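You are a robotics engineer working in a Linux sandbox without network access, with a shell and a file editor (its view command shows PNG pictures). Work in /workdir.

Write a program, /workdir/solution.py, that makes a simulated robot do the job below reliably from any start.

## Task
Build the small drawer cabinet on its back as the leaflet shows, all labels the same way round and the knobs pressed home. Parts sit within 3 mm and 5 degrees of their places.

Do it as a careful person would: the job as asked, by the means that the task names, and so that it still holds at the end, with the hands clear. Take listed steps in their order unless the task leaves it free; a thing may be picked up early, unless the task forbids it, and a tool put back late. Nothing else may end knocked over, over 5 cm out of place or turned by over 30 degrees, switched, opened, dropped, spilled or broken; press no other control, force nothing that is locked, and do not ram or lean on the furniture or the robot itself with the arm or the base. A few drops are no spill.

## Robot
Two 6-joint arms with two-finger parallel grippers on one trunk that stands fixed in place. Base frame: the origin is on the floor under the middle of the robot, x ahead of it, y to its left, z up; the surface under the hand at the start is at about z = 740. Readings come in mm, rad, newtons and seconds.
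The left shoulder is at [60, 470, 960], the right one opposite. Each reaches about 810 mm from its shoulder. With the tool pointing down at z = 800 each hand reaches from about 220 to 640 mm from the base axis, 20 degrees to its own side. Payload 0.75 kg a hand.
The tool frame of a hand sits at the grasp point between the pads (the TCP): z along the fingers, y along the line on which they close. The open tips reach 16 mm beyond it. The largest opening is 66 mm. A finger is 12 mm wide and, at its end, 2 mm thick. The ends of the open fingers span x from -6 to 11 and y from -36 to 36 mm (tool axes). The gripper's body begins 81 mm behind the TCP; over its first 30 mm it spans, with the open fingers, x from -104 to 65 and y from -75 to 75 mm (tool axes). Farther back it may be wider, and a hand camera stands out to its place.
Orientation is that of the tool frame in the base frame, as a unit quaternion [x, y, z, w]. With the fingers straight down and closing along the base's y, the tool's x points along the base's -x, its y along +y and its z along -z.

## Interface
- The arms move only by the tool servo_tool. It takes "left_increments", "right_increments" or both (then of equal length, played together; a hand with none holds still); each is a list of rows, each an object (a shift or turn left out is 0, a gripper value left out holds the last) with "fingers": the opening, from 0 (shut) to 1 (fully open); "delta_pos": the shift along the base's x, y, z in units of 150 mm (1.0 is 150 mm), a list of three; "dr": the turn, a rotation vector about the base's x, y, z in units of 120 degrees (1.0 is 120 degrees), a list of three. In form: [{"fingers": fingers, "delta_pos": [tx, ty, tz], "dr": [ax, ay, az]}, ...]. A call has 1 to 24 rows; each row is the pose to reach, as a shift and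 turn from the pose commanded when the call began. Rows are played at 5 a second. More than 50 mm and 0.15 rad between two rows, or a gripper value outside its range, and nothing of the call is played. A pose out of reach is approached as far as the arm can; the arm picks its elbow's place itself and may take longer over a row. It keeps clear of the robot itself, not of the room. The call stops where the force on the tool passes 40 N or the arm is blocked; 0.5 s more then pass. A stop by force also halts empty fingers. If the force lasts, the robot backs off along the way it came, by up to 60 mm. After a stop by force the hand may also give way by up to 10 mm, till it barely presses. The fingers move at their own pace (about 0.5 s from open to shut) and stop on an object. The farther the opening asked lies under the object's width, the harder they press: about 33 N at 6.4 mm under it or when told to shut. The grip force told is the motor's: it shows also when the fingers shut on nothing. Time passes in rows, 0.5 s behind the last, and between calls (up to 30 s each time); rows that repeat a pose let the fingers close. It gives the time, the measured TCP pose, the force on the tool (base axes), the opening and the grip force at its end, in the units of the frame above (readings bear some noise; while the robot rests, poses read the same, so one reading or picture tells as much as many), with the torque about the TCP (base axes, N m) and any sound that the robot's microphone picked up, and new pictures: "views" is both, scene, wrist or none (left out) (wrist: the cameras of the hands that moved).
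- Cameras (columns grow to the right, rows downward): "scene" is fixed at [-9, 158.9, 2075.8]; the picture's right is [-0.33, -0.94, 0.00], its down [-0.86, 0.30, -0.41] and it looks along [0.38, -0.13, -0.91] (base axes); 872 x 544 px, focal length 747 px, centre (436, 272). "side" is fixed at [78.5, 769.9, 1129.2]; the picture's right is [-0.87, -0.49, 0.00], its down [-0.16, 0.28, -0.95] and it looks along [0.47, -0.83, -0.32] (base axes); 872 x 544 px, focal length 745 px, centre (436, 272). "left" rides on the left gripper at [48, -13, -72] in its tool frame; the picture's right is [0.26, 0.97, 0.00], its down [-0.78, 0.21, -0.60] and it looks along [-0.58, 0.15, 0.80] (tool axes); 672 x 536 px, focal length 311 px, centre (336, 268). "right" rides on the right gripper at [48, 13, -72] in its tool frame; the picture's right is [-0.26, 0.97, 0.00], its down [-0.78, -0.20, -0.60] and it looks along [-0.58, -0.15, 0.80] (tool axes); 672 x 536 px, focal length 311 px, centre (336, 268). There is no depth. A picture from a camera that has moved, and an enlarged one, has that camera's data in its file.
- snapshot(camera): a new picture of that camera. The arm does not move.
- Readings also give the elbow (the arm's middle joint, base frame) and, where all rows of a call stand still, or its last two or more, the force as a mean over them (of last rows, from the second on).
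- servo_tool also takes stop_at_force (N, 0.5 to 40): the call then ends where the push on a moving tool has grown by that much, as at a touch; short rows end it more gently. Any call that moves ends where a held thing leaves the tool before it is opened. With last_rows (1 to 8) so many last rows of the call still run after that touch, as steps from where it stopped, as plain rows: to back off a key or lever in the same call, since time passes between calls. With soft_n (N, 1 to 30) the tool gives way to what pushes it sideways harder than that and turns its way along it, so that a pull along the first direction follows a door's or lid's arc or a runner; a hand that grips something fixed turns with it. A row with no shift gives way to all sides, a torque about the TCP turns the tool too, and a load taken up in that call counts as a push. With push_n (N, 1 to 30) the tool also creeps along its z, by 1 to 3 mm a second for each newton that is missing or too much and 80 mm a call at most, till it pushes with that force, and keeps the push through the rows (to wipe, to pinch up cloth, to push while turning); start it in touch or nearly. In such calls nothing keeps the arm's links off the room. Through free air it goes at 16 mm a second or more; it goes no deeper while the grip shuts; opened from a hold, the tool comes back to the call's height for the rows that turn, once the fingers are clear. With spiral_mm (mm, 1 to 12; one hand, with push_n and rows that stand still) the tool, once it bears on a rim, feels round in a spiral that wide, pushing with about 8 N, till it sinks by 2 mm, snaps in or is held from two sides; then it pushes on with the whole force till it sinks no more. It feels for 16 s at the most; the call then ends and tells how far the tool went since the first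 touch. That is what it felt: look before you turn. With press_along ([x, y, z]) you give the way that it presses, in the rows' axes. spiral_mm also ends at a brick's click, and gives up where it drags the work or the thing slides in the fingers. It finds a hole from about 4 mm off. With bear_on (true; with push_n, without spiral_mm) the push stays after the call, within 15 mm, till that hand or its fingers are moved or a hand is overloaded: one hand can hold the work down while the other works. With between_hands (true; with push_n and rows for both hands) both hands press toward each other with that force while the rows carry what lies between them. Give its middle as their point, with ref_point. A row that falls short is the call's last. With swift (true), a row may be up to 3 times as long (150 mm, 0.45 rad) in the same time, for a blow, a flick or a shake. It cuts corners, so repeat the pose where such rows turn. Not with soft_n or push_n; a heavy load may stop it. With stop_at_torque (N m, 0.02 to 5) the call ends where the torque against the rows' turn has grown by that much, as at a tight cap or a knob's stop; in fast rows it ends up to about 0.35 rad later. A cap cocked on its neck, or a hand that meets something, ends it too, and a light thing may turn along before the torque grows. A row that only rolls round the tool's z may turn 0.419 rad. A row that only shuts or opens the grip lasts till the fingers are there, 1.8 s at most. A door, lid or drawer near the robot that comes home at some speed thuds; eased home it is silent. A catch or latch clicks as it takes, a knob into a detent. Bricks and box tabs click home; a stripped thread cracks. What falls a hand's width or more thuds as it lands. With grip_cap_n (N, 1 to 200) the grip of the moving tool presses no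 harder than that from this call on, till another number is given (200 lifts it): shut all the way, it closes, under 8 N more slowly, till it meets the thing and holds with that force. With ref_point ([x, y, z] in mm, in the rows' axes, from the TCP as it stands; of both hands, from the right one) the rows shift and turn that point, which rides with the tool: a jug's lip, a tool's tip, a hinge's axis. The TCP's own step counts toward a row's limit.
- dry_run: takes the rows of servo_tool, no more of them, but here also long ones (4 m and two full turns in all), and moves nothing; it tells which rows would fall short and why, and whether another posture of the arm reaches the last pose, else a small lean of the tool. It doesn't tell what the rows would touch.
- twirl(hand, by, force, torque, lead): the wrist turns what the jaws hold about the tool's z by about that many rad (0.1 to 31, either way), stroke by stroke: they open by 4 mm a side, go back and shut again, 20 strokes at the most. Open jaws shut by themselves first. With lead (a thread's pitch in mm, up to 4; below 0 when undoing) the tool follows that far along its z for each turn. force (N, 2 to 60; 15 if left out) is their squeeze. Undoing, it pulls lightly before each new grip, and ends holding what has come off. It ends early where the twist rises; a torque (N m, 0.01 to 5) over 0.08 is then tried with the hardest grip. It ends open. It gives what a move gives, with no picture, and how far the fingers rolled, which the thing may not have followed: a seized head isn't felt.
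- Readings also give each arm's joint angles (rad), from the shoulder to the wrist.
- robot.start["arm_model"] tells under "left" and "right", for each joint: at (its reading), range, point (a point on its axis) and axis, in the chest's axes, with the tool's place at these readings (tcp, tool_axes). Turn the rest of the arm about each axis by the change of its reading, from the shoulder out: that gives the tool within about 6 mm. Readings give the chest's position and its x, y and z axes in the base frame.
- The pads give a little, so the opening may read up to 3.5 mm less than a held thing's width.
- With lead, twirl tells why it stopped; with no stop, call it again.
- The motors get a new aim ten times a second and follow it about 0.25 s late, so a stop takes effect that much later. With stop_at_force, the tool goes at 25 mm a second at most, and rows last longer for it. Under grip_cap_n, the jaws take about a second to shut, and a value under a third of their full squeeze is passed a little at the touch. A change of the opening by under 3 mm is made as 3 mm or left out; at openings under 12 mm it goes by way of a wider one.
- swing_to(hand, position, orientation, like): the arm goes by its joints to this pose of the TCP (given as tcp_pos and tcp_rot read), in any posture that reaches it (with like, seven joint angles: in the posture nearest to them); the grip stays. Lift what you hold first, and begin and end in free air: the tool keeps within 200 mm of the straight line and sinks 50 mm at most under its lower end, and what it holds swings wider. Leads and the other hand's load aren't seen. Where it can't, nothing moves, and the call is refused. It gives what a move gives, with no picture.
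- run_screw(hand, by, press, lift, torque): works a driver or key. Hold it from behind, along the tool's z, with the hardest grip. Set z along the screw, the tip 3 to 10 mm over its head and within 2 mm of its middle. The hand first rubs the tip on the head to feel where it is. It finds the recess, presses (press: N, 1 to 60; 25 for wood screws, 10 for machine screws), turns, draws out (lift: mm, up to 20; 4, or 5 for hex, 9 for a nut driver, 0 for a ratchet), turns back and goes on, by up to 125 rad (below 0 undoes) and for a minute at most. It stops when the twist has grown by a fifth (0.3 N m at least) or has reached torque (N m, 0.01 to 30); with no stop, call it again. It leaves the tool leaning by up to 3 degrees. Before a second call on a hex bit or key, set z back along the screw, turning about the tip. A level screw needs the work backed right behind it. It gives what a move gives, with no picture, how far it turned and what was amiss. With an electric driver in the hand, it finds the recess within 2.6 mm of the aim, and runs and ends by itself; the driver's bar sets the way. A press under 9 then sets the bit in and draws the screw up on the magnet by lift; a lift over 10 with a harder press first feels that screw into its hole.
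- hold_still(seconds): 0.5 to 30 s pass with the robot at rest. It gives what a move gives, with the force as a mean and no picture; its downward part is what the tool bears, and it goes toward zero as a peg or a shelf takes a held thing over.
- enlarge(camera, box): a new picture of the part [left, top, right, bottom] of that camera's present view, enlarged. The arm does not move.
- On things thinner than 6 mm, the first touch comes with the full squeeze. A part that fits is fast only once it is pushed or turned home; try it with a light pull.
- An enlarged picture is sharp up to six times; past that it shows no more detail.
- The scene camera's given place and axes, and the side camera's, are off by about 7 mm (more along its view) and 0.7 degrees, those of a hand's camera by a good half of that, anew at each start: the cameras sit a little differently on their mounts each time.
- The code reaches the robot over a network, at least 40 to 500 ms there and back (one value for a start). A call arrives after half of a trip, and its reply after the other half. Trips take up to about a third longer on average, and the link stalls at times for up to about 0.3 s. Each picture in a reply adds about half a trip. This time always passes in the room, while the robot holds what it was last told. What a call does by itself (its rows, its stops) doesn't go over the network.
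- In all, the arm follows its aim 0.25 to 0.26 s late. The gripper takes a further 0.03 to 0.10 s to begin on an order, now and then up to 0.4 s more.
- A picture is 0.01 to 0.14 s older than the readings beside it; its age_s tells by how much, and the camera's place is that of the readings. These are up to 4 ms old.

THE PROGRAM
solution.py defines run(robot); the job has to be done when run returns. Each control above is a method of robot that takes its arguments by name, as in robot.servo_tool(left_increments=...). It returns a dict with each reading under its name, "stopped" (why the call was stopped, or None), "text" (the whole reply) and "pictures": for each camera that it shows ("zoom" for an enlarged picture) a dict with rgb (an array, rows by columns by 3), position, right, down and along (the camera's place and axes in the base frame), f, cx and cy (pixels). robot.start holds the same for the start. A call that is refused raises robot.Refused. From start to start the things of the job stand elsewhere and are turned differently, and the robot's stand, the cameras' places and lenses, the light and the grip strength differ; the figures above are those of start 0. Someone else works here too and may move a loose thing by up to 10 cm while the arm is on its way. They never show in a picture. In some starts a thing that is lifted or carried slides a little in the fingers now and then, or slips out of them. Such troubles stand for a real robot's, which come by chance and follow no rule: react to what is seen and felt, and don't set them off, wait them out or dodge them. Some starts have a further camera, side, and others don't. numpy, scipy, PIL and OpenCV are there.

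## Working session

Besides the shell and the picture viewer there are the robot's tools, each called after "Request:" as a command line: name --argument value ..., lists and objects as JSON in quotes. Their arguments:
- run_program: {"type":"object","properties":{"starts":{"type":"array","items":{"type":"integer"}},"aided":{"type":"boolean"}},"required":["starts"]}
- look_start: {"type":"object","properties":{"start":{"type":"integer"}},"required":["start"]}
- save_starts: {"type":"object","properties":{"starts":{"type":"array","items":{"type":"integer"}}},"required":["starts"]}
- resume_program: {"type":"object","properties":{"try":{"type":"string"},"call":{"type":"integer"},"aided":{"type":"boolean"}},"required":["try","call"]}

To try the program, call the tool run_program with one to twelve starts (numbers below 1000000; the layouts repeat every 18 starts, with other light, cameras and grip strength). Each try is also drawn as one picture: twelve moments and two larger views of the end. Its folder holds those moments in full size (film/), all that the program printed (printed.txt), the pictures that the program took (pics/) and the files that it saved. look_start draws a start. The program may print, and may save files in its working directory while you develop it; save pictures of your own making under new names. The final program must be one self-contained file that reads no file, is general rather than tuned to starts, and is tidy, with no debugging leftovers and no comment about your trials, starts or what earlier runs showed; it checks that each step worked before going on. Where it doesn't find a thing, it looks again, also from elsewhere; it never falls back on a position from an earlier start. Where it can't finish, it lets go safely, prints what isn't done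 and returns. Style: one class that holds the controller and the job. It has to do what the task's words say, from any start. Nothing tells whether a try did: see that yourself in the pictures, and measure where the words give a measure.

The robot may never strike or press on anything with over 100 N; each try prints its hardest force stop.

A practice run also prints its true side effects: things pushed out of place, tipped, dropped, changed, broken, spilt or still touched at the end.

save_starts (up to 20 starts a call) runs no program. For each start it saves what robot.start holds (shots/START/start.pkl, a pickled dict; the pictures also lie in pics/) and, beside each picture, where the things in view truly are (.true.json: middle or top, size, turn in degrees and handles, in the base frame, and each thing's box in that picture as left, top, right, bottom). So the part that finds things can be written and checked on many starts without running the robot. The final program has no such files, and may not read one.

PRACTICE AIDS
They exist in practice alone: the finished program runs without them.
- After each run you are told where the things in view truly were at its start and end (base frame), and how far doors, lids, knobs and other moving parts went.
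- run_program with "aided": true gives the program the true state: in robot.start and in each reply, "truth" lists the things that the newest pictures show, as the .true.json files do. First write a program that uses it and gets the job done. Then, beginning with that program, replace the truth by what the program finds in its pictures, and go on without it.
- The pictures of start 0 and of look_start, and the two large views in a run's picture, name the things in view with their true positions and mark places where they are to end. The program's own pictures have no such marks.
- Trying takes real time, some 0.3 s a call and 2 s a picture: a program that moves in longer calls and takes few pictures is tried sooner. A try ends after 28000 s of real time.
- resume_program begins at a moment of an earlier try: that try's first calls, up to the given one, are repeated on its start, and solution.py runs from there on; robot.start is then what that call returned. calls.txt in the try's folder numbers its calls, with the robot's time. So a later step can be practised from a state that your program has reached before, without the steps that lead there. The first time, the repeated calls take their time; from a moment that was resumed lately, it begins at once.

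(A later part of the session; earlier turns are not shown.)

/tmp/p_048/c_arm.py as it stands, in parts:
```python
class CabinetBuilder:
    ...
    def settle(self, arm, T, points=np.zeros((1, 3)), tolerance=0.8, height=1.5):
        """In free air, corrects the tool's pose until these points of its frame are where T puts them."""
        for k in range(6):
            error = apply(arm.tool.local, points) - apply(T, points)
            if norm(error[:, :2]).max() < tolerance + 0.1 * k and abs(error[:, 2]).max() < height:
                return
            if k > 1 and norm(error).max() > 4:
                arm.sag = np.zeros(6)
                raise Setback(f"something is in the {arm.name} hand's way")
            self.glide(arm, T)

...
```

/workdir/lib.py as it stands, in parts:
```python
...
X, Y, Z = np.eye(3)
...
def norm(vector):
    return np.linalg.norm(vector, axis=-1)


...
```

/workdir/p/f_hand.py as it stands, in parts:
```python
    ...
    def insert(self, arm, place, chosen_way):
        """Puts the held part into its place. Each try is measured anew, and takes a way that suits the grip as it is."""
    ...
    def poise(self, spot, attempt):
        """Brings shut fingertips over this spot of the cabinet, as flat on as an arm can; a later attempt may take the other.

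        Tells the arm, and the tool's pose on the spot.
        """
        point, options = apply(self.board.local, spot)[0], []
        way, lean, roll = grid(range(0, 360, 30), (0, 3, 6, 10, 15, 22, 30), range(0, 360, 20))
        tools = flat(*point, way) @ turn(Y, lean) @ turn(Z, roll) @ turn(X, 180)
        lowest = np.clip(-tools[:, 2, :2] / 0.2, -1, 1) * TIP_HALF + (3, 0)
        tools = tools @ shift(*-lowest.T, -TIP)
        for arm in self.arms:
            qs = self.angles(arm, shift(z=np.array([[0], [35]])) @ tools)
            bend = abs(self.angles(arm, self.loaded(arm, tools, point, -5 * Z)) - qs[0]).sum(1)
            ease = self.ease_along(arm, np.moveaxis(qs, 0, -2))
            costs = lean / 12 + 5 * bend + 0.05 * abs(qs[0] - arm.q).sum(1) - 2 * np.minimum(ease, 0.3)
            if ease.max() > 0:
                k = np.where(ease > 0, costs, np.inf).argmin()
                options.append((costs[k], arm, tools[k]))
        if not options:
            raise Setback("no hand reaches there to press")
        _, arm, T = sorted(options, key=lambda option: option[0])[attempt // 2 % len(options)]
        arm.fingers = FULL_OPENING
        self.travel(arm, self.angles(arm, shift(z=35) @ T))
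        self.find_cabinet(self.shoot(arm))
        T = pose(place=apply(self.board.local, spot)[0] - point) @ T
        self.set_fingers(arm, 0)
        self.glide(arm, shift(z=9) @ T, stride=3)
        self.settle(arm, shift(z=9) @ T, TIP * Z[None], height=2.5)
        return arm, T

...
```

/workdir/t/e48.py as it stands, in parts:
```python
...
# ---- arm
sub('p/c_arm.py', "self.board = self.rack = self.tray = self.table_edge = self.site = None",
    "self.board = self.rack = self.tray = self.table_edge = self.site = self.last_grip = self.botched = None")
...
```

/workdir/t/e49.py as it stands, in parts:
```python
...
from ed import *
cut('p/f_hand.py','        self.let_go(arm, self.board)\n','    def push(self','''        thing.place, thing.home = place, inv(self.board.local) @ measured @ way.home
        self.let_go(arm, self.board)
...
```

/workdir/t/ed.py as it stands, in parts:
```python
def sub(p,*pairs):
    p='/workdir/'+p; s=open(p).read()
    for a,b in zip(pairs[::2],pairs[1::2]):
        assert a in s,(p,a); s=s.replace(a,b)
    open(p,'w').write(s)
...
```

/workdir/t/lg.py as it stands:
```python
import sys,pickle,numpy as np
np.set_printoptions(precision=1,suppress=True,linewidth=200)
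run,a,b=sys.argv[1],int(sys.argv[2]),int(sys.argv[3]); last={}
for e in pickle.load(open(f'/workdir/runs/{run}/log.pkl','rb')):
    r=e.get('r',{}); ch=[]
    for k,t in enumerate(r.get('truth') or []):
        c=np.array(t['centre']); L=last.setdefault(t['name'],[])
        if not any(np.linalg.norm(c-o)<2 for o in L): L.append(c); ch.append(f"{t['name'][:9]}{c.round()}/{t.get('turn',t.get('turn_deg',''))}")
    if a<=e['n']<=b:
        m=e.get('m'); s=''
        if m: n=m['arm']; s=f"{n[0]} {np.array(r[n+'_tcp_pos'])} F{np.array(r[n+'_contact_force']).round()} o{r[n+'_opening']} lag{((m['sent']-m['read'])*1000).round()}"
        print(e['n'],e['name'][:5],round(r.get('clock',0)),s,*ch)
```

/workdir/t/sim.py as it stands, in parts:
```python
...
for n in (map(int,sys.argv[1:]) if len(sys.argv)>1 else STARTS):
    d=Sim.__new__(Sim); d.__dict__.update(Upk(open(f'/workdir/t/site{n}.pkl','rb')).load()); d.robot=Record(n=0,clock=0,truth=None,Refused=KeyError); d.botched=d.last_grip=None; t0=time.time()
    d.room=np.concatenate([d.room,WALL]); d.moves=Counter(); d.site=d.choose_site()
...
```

```bash
cd /workdir && sed -n '8,30p' runs/048_start34/log.txt | cut -c1-200; python t/lg.py 048_start34 116 132 | cut -c1-220; python t/lg.py 048_start27 203 212 | cut -c1-220
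```

```text
[88 t=258] board False [311.  21. 740.] -89.0 site [310.  22. 740.] -90.0
[88 t=258] CK board
[88 t=258] board True [311.  21. 740.] -89.0 site [310.  22. 740.] -90.0
[88 t=258] CK 0 done
[88 t=258] take side left merit 1.4 lean 15 [426. 345. 748.] for [96.  0.  4.]
[90 t=264]   refit side True 0.95 [ 2.5 -3.3 -0.3 -1.9 -0.   0.1]
[93 t=270]   taken: open 8.3 moved [ 5.6 -1.   0.6 -1.7 -0.6  0.4]
[104 t=293]   watch: board [ 0. -0.  0.  0. -0. -0.] held [-4.5 -0.7 -0.2  0.4  0.4 -0.1] 0.91 745
[114 t=320]   lead_in True [-3.8 -2.8  0.3 -0.2  0.  -0.4]
[118 t=327]   misplaced 7.6 0.84 309 [-2.3 -2.4  1.9  0.2 -1.8  0.2]
[125 t=337]   misplaced 7.4 0.92 1123 [-2.5 -2.6  1.9  0.1 -1.7  0.1]
[125 t=337]   pressing [361. -76. 844.] (np.float64(3.4604601635408443),)
!! Setback: something is in the left hand's way.
[130 t=346] CK RECOVER
[143 t=368]   find_panel 0.98 [309. -78. 745.] 0.0
[143 t=368] CK 0 done
[149 t=375]   misplaced 0.3 0.95 1604 [-0.1 -0.5  0.2 -0.3 -0.  -0. ]
[149 t=375] CK 1 done
[149 t=375] take side left merit 2.0 lean 0 [425. 201. 748.] for [-96.   0.   4.]
[151 t=381]   refit side True 0.95 [-0.1 -0.3  0.3  0.   0.1  0.1]
[154 t=387]   taken: open 8.3 moved [ 0.1 -0.7 -0.2  0.   0.   0.1]
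[165 t=411]   watch: board [-0.7 -0.6 -0.5 -0.1 -0.   0.1] held [ 0.2  1.   0.3  0.  -0.2  0.1] 0.94 1672
[172 t=429]   lead_in True [ 3.2  0.7  0.1  0.1 -0.1  0.3]
116 servo 325 l [268.  -72.7 870.4] F[ 0.  1. -4.] o23.4 lag[  4. -50.   7.  -1.  -9.   3.]
117 servo 327 l [268.6 -73.3 913.1] F[ 1. -0. -3.] o65.8 lag[  4. -53.  16.   0. -16.   5.]
118 snaps 0 
119 servo 330 l [324.9 -27.7 952.5] F[  8. -12.   3.] o65.8 lag[  1. -40.   5.   2. -11.   1.]
120 snaps 0 
121 enlar 0 
122 servo 334 
123 servo 337 l [232.8 -60.2 995.9] F[ 1. -1. -4.] o65.8 lag[  2. -37.  -6.  -5.  -2.   6.]
124 snaps 0 
125 enlar 0 
126 servo 340 l [362.3 -61.3 877.5] F[-6. 11. -0.] o0.0 lag[  1.  -7. -21.   4.  -3.  -3.]
127 servo 343 l [359.4 -66.7 863.6] F[-2.  3.  2.] o0.0 lag[  1. -16.   7.  -1.  -8.  -5.]
128 servo 344 l [360.1 -65.9 866.3] F[  8. -14.  -1.] o0.0 lag[ -5. -42.  -0.  -4.  -1.  -4.]
129 servo 345 l [362.3 -64.6 866.5] F[-2.  4.  1.] o0.0 lag[ -3. -11.  -6.  -2.  -0.  -0.]
130 servo 346 l [361.7 -63.  860.9] F[-6.  9. -0.] o0.0 lag[ -1. -16.   1.   3.  -4.  -3.]
131 servo 348 l [361.1 -62.8 857.6] F[-3.  7.  1.] o23.9 lag[ -1. -12.  -3.   0.  -1.   3.]
132 servo 350 l [356.2 -55.1 895.4] F[  6. -10.  -2.] o23.9 lag[  2. -46.   7.  -0.  -4.   1.]
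203 servo 532 l [481.3 387.5 878.6] F[ 8. -1. -2.] o65.5 lag[  7. -32.   0.  -0.  -3.   3.]
204 snaps 0 
205 servo 533 l [479.8 381.3 866.1] F[1. 0. 3.] o19.9 lag[ 6. -4.  1.  1. -1. 12.]
206 servo 534 l [478.4 382.8 864.2] F[2. 0. 1.] o19.9 lag[ 2. -4. -4. -4.  7.  9.]
207 servo 537 l [479.3 382.6 825.6] F[-0. -0.  2.] o19.9 lag[ 2. -4.  2. -4. -4. 10.]
208 servo 538 l [479.3 383.  825.5] F[-1.  1.  5.] o5.1 lag[ 1. -5.  2.  1. -6.  0.]
209 servo 541  plain pan[474. 383. 792.]/
210 swing 542 
211 servo 543 l [476.  381.8 870.8] F[ 3.  0. -0.] o19.1 lag[  3. -16.  -9.  -1.   3.   3.]
212 servo 545 l [475.  380.6 909.4] F[-1.  1. -5.] o19.1 lag[  3. -32. -15.   0.   3.   4.]
```

```bash
cd /workdir && python - <<'EOF'
import sys; sys.path.insert(0,'/workdir/t')
from ed import *
sub('p/c_arm.py','if k > 1 and norm(error).max() > 4:','if k > 1 and norm(error).max() > 3 + height:')
sub('p/f_hand.py','TIP * Z[None], height=2.5)','TIP * Z[None], height=4.5)')
EOF
./mk.sh x/full.py; (timeout 500 python t/sim.py 1 10 11 > t/simA.txt 2>&1 & timeout 500 python t/sim.py 12 7 8 > t/simB.txt 2>&1; wait; cat t/simA.txt t/simB.txt | uniq | sed 's/.*uprigh//' | cut -c1-700)
```

```text
:l1.7/10 wide d:r1.9/1 blue d:r1.9/1 red dr:r1.9/0 green:r1.9/1 yellow:r1.8/0 knob:r1.9/0 Pr0 knob:r1.8/15 Pr0 knob:r1.6/15 Pr0 knob:r1.3/30 Pr0 knob:r1.3/30 Pr0 24s
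:l1.6/15 blue d:r1.8/0 green:r1.6/5 wide d*:r4.3/10 ->(549,-195) wide d:r1.8/5 red dr*:r4.5/10 ->(469,-405) red dr:r1.6/15 yellow*:r3.4/40 ->(469,-315) yellow:r1.9/0 knob:r2.1/0 Pr0 knob:r1.9/15 Pl0 knob:r2.1/0 Pr0 knob:r1.9/15 Pr10 knob:r2.0/0 Pr0 35s
:l1.7/10 yellow:r1.7/10 wide d:r1.4/5 green:r1.3/25 blue d*:r4.7/10 ->(457,-285) blue d:r1.8/5 red dr*:r4.5/10 ->(457,-270) red dr:r1.1/30 knob:r1.9/15 Pl0 knob:r1.5/30 Pl0 knob:r2.0/0 Pr0 knob:r1.4/30 Pl3 knob:r1.9/15 Pr6 31s
MB 209
:l1.7/10 yellow:r1.9/5 blue d:r1.8/5 green:r1.7/9 wide d*:r4.8/1 ->(457,-330) wide d:r1.9/0 red dr*:r2.0/19 ->(457,-300) red dr:r1.6/15 knob:r2.1/0 Pr0 knob:r1.9/15 Pl0 knob:r2.1/0 Pr0 knob:r1.8/15 Pl6 knob:r2.1/0 Pr0 31s
:l1.7/10 wide d:r1.7/5 yellow:r1.7/5 blue d:r1.5/0 green:r1.4/20 red dr*:r4.5/10 ->(437,-240) red dr:r1.1/25 knob:r1.9/15 Pr0 knob:r1.5/30 Pl0 knob:r2.1/0 Pr0 knob:r1.4/30 Pl0 knob:r1.2/46 Pr0 31s
:l1.7/10 wide d:r1.8/5 blue d:r1.8/0 yellow:r1.8/5 green:r1.5/15 red dr*:r4.8/0 ->(437,-315) red dr:r1.4/20 knob:r2.0/0 Pr0 knob:r1.8/15 Pl0 knob:r1.8/15 Pr0 knob*:r3.1/0 ->(422,-291) knob:r1.1/46 Pl0 knob*:r2.2/30 ->(412,-279) knob:r1.2/46 Pr0 40s
MB 203
```

Request:
run_program --starts '[19,20,22,26,28,30]' --aided true

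```text
start 19: the program ran to its end; ended at 2015 s after 759 calls; force stops 0; side effects: none; picture: runs/051_start19/film.png
truly, at the start (base frame, mm): grooved back board middle [434.0, -117.0, 746.0], turned -1.0 degrees; housed side panel middle [440.0, 247.0, 796.0], turned -6.0 degrees; housed side panel middle [426.0, 104.0, 796.0], turned -6.0 degrees; slotted panel middle [430.0, 140.0, 792.0], turned -6.0 degrees; short upright middle [437.0, 211.0, 792.0], turned -6.0 degrees; plain panel middle [444.0, 283.0, 792.0], turned -6.0 degrees; plain panel middle [433.0, 176.0, 792.0], turned -6.0 degrees; plain panel middle [423.0, 68.0, 792.0], turned -6.0 degrees; red drawer box middle [493.0, -405.0, 796.0], turned -4.0 degrees; yellow drawer box middle [378.0, -311.0, 796.0], turned 176.0 degrees; green drawer box middle [372.0, -396.0, 796.0], turned -4.0 degrees; blue drawer box middle [509.0, -315.0, 796.0], turned 80.0 degrees; wide drawer box middle [426.0, -485.0, 796.0], turned -4.0 degrees; wooden knob middle [287.0, -289.0, 758.0], turned 86.0 degrees; wooden knob middle [284.0, -339.0, 758.0], turned 86.0 degrees; wooden knob middle [280.0, -389.0, 758.0], turned 86.0 degrees
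truly, at the end (base frame, mm): grooved back board middle [327.0, -62.0, 746.0], turned -10.0 degrees; housed side panel middle [421.0, -79.0, 792.0], turned 80.0 degrees; housed side panel middle [233.0, -45.0, 792.0], turned -100.0 degrees; slotted panel middle [332.0, -36.0, 796.0], turned -10.0 degrees; short upright middle [332.0, -36.0, 796.0], turned 80.0 degrees; plain panel middle [341.0, 18.0, 796.0], turned 170.0 degrees; plain panel middle [322.0, -88.0, 796.0], turned -10.0 degrees; plain panel middle [312.0, -142.0, 796.0], turned 170.0 degrees; red drawer box middle [290.0, 0.0, 796.0], turned -10.0 degrees; yellow drawer box middle [383.0, -17.0, 796.0], turned -10.0 degrees; green drawer box middle [280.0, -54.0, 796.0], turned -11.0 degrees; blue drawer box middle [374.0, -71.0, 796.0], turned -11.0 degrees; wide drawer box middle [318.0, -115.0, 796.0], turned -10.0 degrees; wooden knob middle [318.0, -115.0, 846.0], turned -3.0 degrees; wooden knob middle [280.0, -54.0, 846.0], turned -4.0 degrees; wooden knob middle [374.0, -71.0, 846.0], turned -17.0 degrees
Setback: the side does not sit in its place.
Setback: the red drawer is not where it was.
Setback: no knob can be taken up.
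done 17 of 17; calls 759 cpu 133

start 20: the program ran to its end; ended at 1917 s after 859 calls; force stops 0; side effects: none; picture: runs/051_start20/film.png
truly, at the start (base frame, mm): grooved back board middle [475.0, -61.0, 746.0], turned -93.0 degrees; housed side panel middle [476.0, 298.0, 796.0], turned -5.0 degrees; housed side panel middle [463.0, 154.0, 796.0], turned -5.0 degrees; slotted panel middle [467.0, 190.0, 792.0], turned -5.0 degrees; short upright middle [473.0, 262.0, 792.0], turned -5.0 degrees; plain panel middle [480.0, 334.0, 792.0], turned -5.0 degrees; plain panel middle [470.0, 226.0, 792.0], turned -5.0 degrees; plain panel middle [460.0, 118.0, 792.0], turned -5.0 degrees; red drawer box middle [635.0, -341.0, 792.0], turned -159.0 degrees; yellow drawer box middle [424.0, -260.0, 796.0], turned -180.0 degrees; green drawer box middle [424.0, -345.0, 796.0], turned 0.0 degrees; blue drawer box middle [546.0, -260.0, 796.0], turned 0.0 degrees; wide drawer box middle [485.0, -430.0, 796.0], turned 0.0 degrees; wooden knob middle [302.0, -236.0, 752.0], turned 161.0 degrees; wooden knob middle [332.0, -295.0, 758.0], turned 90.0 degrees; wooden knob middle [332.0, -345.0, 758.0], turned 90.0 degrees
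truly, at the end (base frame, mm): grooved back board middle [342.0, -19.0, 746.0], turned -113.0 degrees; housed side panel middle [305.0, -107.0, 792.0], turned -23.0 degrees; housed side panel middle [379.0, 70.0, 792.0], turned 157.0 degrees; slotted panel middle [367.0, -29.0, 796.0], turned -113.0 degrees; short upright middle [367.0, -30.0, 796.0], turned 157.0 degrees; plain panel middle [268.0, 13.0, 796.0], turned 67.0 degrees; plain panel middle [317.0, -9.0, 796.0], turned -113.0 degrees; plain panel middle [417.0, -50.0, 796.0], turned -113.0 degrees; red drawer box middle [410.0, 3.0, 796.0], turned -113.0 degrees; yellow drawer box middle [373.0, -83.0, 796.0], turned -113.0 degrees; green drawer box middle [360.0, 25.0, 796.0], turned -113.0 degrees; blue drawer box middle [323.0, -62.0, 796.0], turned -113.0 degrees; wide drawer box middle [292.0, 2.0, 796.0], turned -113.0 degrees; wooden knob middle [428.0, -302.0, 760.0], turned 126.0 degrees; wooden knob middle [292.0, 2.0, 846.0], turned -113.0 degrees; wooden knob middle [360.0, 25.0, 846.0], turned -81.0 degrees
Setback: no knob can be taken up.
Setback: the knob is not where it was.
Setback: the knob is not where it was.
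Setback: no knob can be taken up.
Setback: the knob is not where it was.
Setback: the knob is not where it was.
Stopped: too many setbacks in a row.
Not mounted: knob
done 16 of 17; calls 859 cpu 163

start 22: the program ran to its end; ended at 1741 s after 817 calls; force stops 0; side effects: none; picture: runs/051_start22/film.png
truly, at the start (base frame, mm): grooved back board middle [458.0, -2.0, 746.0], turned -80.0 degrees; housed side panel middle [470.0, 347.0, 796.0], turned 0.0 degrees; housed side panel middle [470.0, 203.0, 796.0], turned 0.0 degrees; slotted panel middle [470.0, 239.0, 792.0], turned 0.0 degrees; short upright middle [470.0, 311.0, 792.0], turned 0.0 degrees; plain panel middle [470.0, 383.0, 792.0], turned 0.0 degrees; plain panel middle [470.0, 275.0, 792.0], turned 0.0 degrees; plain panel middle [470.0, 167.0, 792.0], turned 0.0 degrees; red drawer box middle [649.0, -315.0, 791.0], turned 23.0 degrees; yellow drawer box middle [377.0, -175.0, 796.0], turned -5.0 degrees; green drawer box middle [409.0, -270.0, 796.0], turned -103.0 degrees; blue drawer box middle [550.0, -213.0, 796.0], turned -2.0 degrees; wide drawer box middle [528.0, -402.0, 796.0], turned -103.0 degrees; wooden knob middle [301.0, -187.0, 748.0], turned -171.0 degrees; wooden knob middle [335.0, -240.0, 758.0], turned 88.0 degrees; wooden knob middle [333.0, -290.0, 758.0], turned 88.0 degrees
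truly, at the end (base frame, mm): grooved back board middle [358.0, 15.0, 746.0], turned -99.0 degrees; housed side panel middle [373.0, 109.0, 792.0], turned 171.0 degrees; housed side panel middle [344.0, -80.0, 792.0], turned -9.0 degrees; slotted panel middle [385.0, 10.0, 796.0], turned -99.0 degrees; short upright middle [385.0, 10.0, 796.0], turned 171.0 degrees; plain panel middle [278.0, 27.0, 796.0], turned -99.0 degrees; plain panel middle [332.0, 19.0, 796.0], turned 81.0 degrees; plain panel middle [439.0, 3.0, 796.0], turned -99.0 degrees; red drawer box middle [419.0, 54.0, 796.0], turned -98.0 degrees; yellow drawer box middle [404.0, -40.0, 796.0], turned -99.0 degrees; green drawer box middle [365.0, 61.0, 796.0], turned -99.0 degrees; blue drawer box middle [351.0, -32.0, 796.0], turned -99.0 degrees; wide drawer box middle [305.0, 23.0, 796.0], turned -99.0 degrees; wooden knob middle [301.0, -187.0, 748.0], turned -171.0 degrees; wooden knob middle [305.0, 23.0, 846.0], turned -171.0 degrees; wooden knob middle [351.0, -32.0, 846.0], turned 135.0 degrees
Setback: no knob can be taken up.
Setback: no knob can be taken up.
Setback: no knob can be taken up.
Setback: no knob can be taken up.
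Setback: no knob can be taken up.
Setback: no knob can be taken up.
Stopped: too many setbacks in a row.
Not mounted: knob
done 16 of 17; calls 817 cpu 148

start 26: the program ran to its end; ended at 763 s after 262 calls; force stops 0; side effects: none; picture: runs/051_start26/film.png
truly, at the start (base frame, mm): grooved back board middle [453.0, 4.0, 746.0], turned -94.0 degrees; housed side panel middle [470.0, 347.0, 796.0], turned 0.0 degrees; housed side panel middle [470.0, 203.0, 796.0], turned 0.0 degrees; slotted panel middle [470.0, 239.0, 792.0], turned 0.0 degrees; short upright middle [470.0, 311.0, 792.0], turned 0.0 degrees; plain panel middle [470.0, 383.0, 792.0], turned 0.0 degrees; plain panel middle [470.0, 275.0, 792.0], turned 0.0 degrees; plain panel middle [470.0, 167.0, 792.0], turned 0.0 degrees; red drawer box middle [546.0, -295.0, 796.0], turned 0.0 degrees; yellow drawer box middle [384.0, -122.0, 775.0], turned -140.0 degrees; green drawer box middle [424.0, -295.0, 796.0], turned 0.0 degrees; blue drawer box middle [546.0, -210.0, 796.0], turned 0.0 degrees; wide drawer box middle [466.0, -408.0, 796.0], turned -144.0 degrees; wooden knob middle [611.0, -135.0, 748.0], turned 9.0 degrees; wooden knob middle [295.0, -173.0, 749.0], turned 167.0 degrees; wooden knob middle [332.0, -295.0, 758.0], turned 90.0 degrees
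truly, at the end (base frame, mm): grooved back board middle [453.0, 4.0, 746.0], turned -94.0 degrees; housed side panel middle [470.0, 347.0, 796.0], turned 0.0 degrees; housed side panel middle [470.0, 203.0, 796.0], turned 0.0 degrees; slotted panel middle [470.0, 239.0, 792.0], turned 0.0 degrees; short upright middle [470.0, 311.0, 792.0], turned 0.0 degrees; plain panel middle [470.0, 383.0, 792.0], turned 0.0 degrees; plain panel middle [470.0, 275.0, 792.0], turned 0.0 degrees; plain panel middle [470.0, 167.0, 792.0], turned 0.0 degrees; red drawer box middle [546.0, -295.0, 796.0], turned 0.0 degrees; yellow drawer box middle [384.0, -122.0, 775.0], turned -140.0 degrees; green drawer box middle [424.0, -295.0, 796.0], turned 0.0 degrees; blue drawer box middle [546.0, -210.0, 796.0], turned 0.0 degrees; wide drawer box middle [466.0, -408.0, 796.0], turned -144.0 degrees; wooden knob middle [611.0, -135.0, 748.0], turned 9.0 degrees; wooden knob middle [295.0, -173.0, 749.0], turned 167.0 degrees; wooden knob middle [332.0, -295.0, 758.0], turned 90.0 degrees
Setback: the left camera does not find the board.
Setback: the left camera does not find the board.
Setback: the left camera does not find the board.
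Setback: the left camera does not find the board.
Setback: the left camera does not find the board.
Setback: the left camera does not find the board.
Stopped: too many setbacks in a row.
Not mounted: side, side, plain panel, plain panel, plain panel, slotted panel, upright, wide drawer, green drawer, blue drawer, red drawer, yellow drawer, knob, knob, knob, knob, knob
done 0 of 17; calls 262 cpu 58

start 28: the program ran to its end; ended at 1991 s after 859 calls; force stops 1, the hardest at 40 N; side effects: none; picture: runs/051_start28/film.png
truly, at the start (base frame, mm): grooved back board middle [506.0, -30.0, 746.0], turned -90.0 degrees; housed side panel middle [520.0, 297.0, 796.0], turned 0.0 degrees; housed side panel middle [520.0, 153.0, 796.0], turned 0.0 degrees; slotted panel middle [520.0, 189.0, 792.0], turned 0.0 degrees; short upright middle [520.0, 261.0, 792.0], turned 0.0 degrees; plain panel middle [520.0, 333.0, 792.0], turned 0.0 degrees; plain panel middle [520.0, 225.0, 792.0], turned 0.0 degrees; plain panel middle [520.0, 117.0, 792.0], turned 0.0 degrees; red drawer box middle [595.0, -360.0, 796.0], turned -2.0 degrees; yellow drawer box middle [521.0, -176.0, 771.0], turned 153.0 degrees; green drawer box middle [474.0, -356.0, 796.0], turned -2.0 degrees; blue drawer box middle [599.0, -276.0, 796.0], turned -2.0 degrees; wide drawer box middle [531.0, -443.0, 796.0], turned -2.0 degrees; wooden knob middle [386.0, -252.0, 758.0], turned 88.0 degrees; wooden knob middle [384.0, -302.0, 758.0], turned 88.0 degrees; wooden knob middle [382.0, -352.0, 758.0], turned 88.0 degrees
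truly, at the end (base frame, mm): grooved back board middle [359.0, -15.0, 746.0], turned -108.0 degrees; housed side panel middle [329.0, -106.0, 792.0], turned -19.0 degrees; housed side panel middle [389.0, 75.0, 792.0], turned 162.0 degrees; slotted panel middle [384.0, -24.0, 796.0], turned -109.0 degrees; short upright middle [385.0, -24.0, 796.0], turned -18.0 degrees; plain panel middle [282.0, 10.0, 796.0], turned 71.0 degrees; plain panel middle [333.0, -7.0, 796.0], turned -109.0 degrees; plain panel middle [436.0, -41.0, 796.0], turned -109.0 degrees; red drawer box middle [425.0, 12.0, 796.0], turned -108.0 degrees; yellow drawer box middle [394.0, -77.0, 796.0], turned -109.0 degrees; green drawer box middle [374.0, 30.0, 796.0], turned -109.0 degrees; blue drawer box middle [344.0, -60.0, 796.0], turned -108.0 degrees; wide drawer box middle [307.0, 2.0, 796.0], turned -109.0 degrees; wooden knob middle [374.0, 30.0, 846.0], turned -37.0 degrees; wooden knob middle [307.0, 2.0, 846.0], turned -59.0 degrees; wooden knob middle [344.0, -60.0, 846.0], turned -144.0 degrees
Setback: the left arm was stopped: stopped in row 10 (left hand): the force on the tool passed its limit at 40 N (the readings are from after the stop); the commanded pose is now the measured one.
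Setback: the yellow drawer is not where it was.
done 17 of 17; calls 859 cpu 147

start 30: the program ran to its end; ended at 2055 s after 785 calls; force stops 0; side effects: none; picture: runs/051_start30/film.png
truly, at the start (base frame, mm): grooved back board middle [526.0, -68.0, 746.0], turned -90.0 degrees; housed side panel middle [520.0, 297.0, 796.0], turned 0.0 degrees; housed side panel middle [520.0, 153.0, 796.0], turned 0.0 degrees; slotted panel middle [520.0, 189.0, 792.0], turned 0.0 degrees; short upright middle [520.0, 261.0, 792.0], turned 0.0 degrees; plain panel middle [520.0, 333.0, 792.0], turned 0.0 degrees; plain panel middle [520.0, 225.0, 792.0], turned 0.0 degrees; plain panel middle [520.0, 117.0, 792.0], turned 0.0 degrees; red drawer box middle [708.0, -381.0, 784.0], turned -107.0 degrees; yellow drawer box middle [493.0, -220.0, 796.0], turned 73.0 degrees; green drawer box middle [493.0, -345.0, 796.0], turned -106.0 degrees; blue drawer box middle [604.0, -267.0, 796.0], turned 0.0 degrees; wide drawer box middle [544.0, -438.0, 796.0], turned 0.0 degrees; wooden knob middle [389.0, -254.0, 758.0], turned 90.0 degrees; wooden knob middle [390.0, -304.0, 758.0], turned 90.0 degrees; wooden knob middle [390.0, -354.0, 758.0], turned 90.0 degrees
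truly, at the end (base frame, mm): grooved back board middle [363.0, -23.0, 746.0], turned -110.0 degrees; housed side panel middle [396.0, 67.0, 792.0], turned 160.0 degrees; housed side panel middle [330.0, -113.0, 792.0], turned -20.0 degrees; slotted panel middle [388.0, -32.0, 796.0], turned -110.0 degrees; short upright middle [389.0, -32.0, 796.0], turned -20.0 degrees; plain panel middle [287.0, 6.0, 796.0], turned -110.0 degrees; plain panel middle [338.0, -14.0, 796.0], turned -110.0 degrees; plain panel middle [439.0, -51.0, 796.0], turned -110.0 degrees; red drawer box middle [430.0, 3.0, 796.0], turned -110.0 degrees; yellow drawer box middle [397.0, -86.0, 796.0], turned -110.0 degrees; green drawer box middle [380.0, 22.0, 796.0], turned -110.0 degrees; blue drawer box middle [347.0, -67.0, 796.0], turned -110.0 degrees; wide drawer box middle [312.0, -4.0, 796.0], turned -110.0 degrees; wooden knob middle [380.0, 22.0, 846.0], turned 122.0 degrees; wooden knob middle [312.0, -4.0, 846.0], turned 178.0 degrees; wooden knob middle [347.0, -67.0, 846.0], turned 154.0 degrees
Setback: the plain panel is not where it was.
Setback: the plain panel is not where it was.
done 17 of 17; calls 785 cpu 113
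```

```bash
cd /workdir && ls runs | tail -30 && wc -l p/*.py && cat runs/051_start26/printed.txt | tail -60
```

```text
040_start10
040_start12
040_start14
040_start8
041_start14
042_start14
043_start14
044_start14
045_start14
046_start11
046_start16
046_start32
046_start5
046_start7
046_start9
047_start32
048_start18
048_start23
048_start25
048_start27
048_start29
048_start34
049_start29
050_start29
051_start19
051_start20
051_start22
051_start26
051_start28
051_start30
   138 p/a_geom.py
   347 p/b_kit.py
   316 p/c_arm.py
   240 p/d_see.py
   369 p/e_find.py
   364 p/f_hand.py
   395 p/g_job.py
     3 p/z_run.py
  2172 total
Setback: the left camera does not find the board.
Setback: the left camera does not find the board.
Setback: the left camera does not find the board.
Setback: the left camera does not find the board.
Setback: the left camera does not find the board.
Setback: the left camera does not find the board.
Stopped: too many setbacks in a row.
Not mounted: side, side, plain panel, plain panel, plain panel, slotted panel, upright, wide drawer, green drawer, blue drawer, red drawer, yellow drawer, knob, knob, knob, knob, knob
done 0 of 17; calls 262 cpu 58
```

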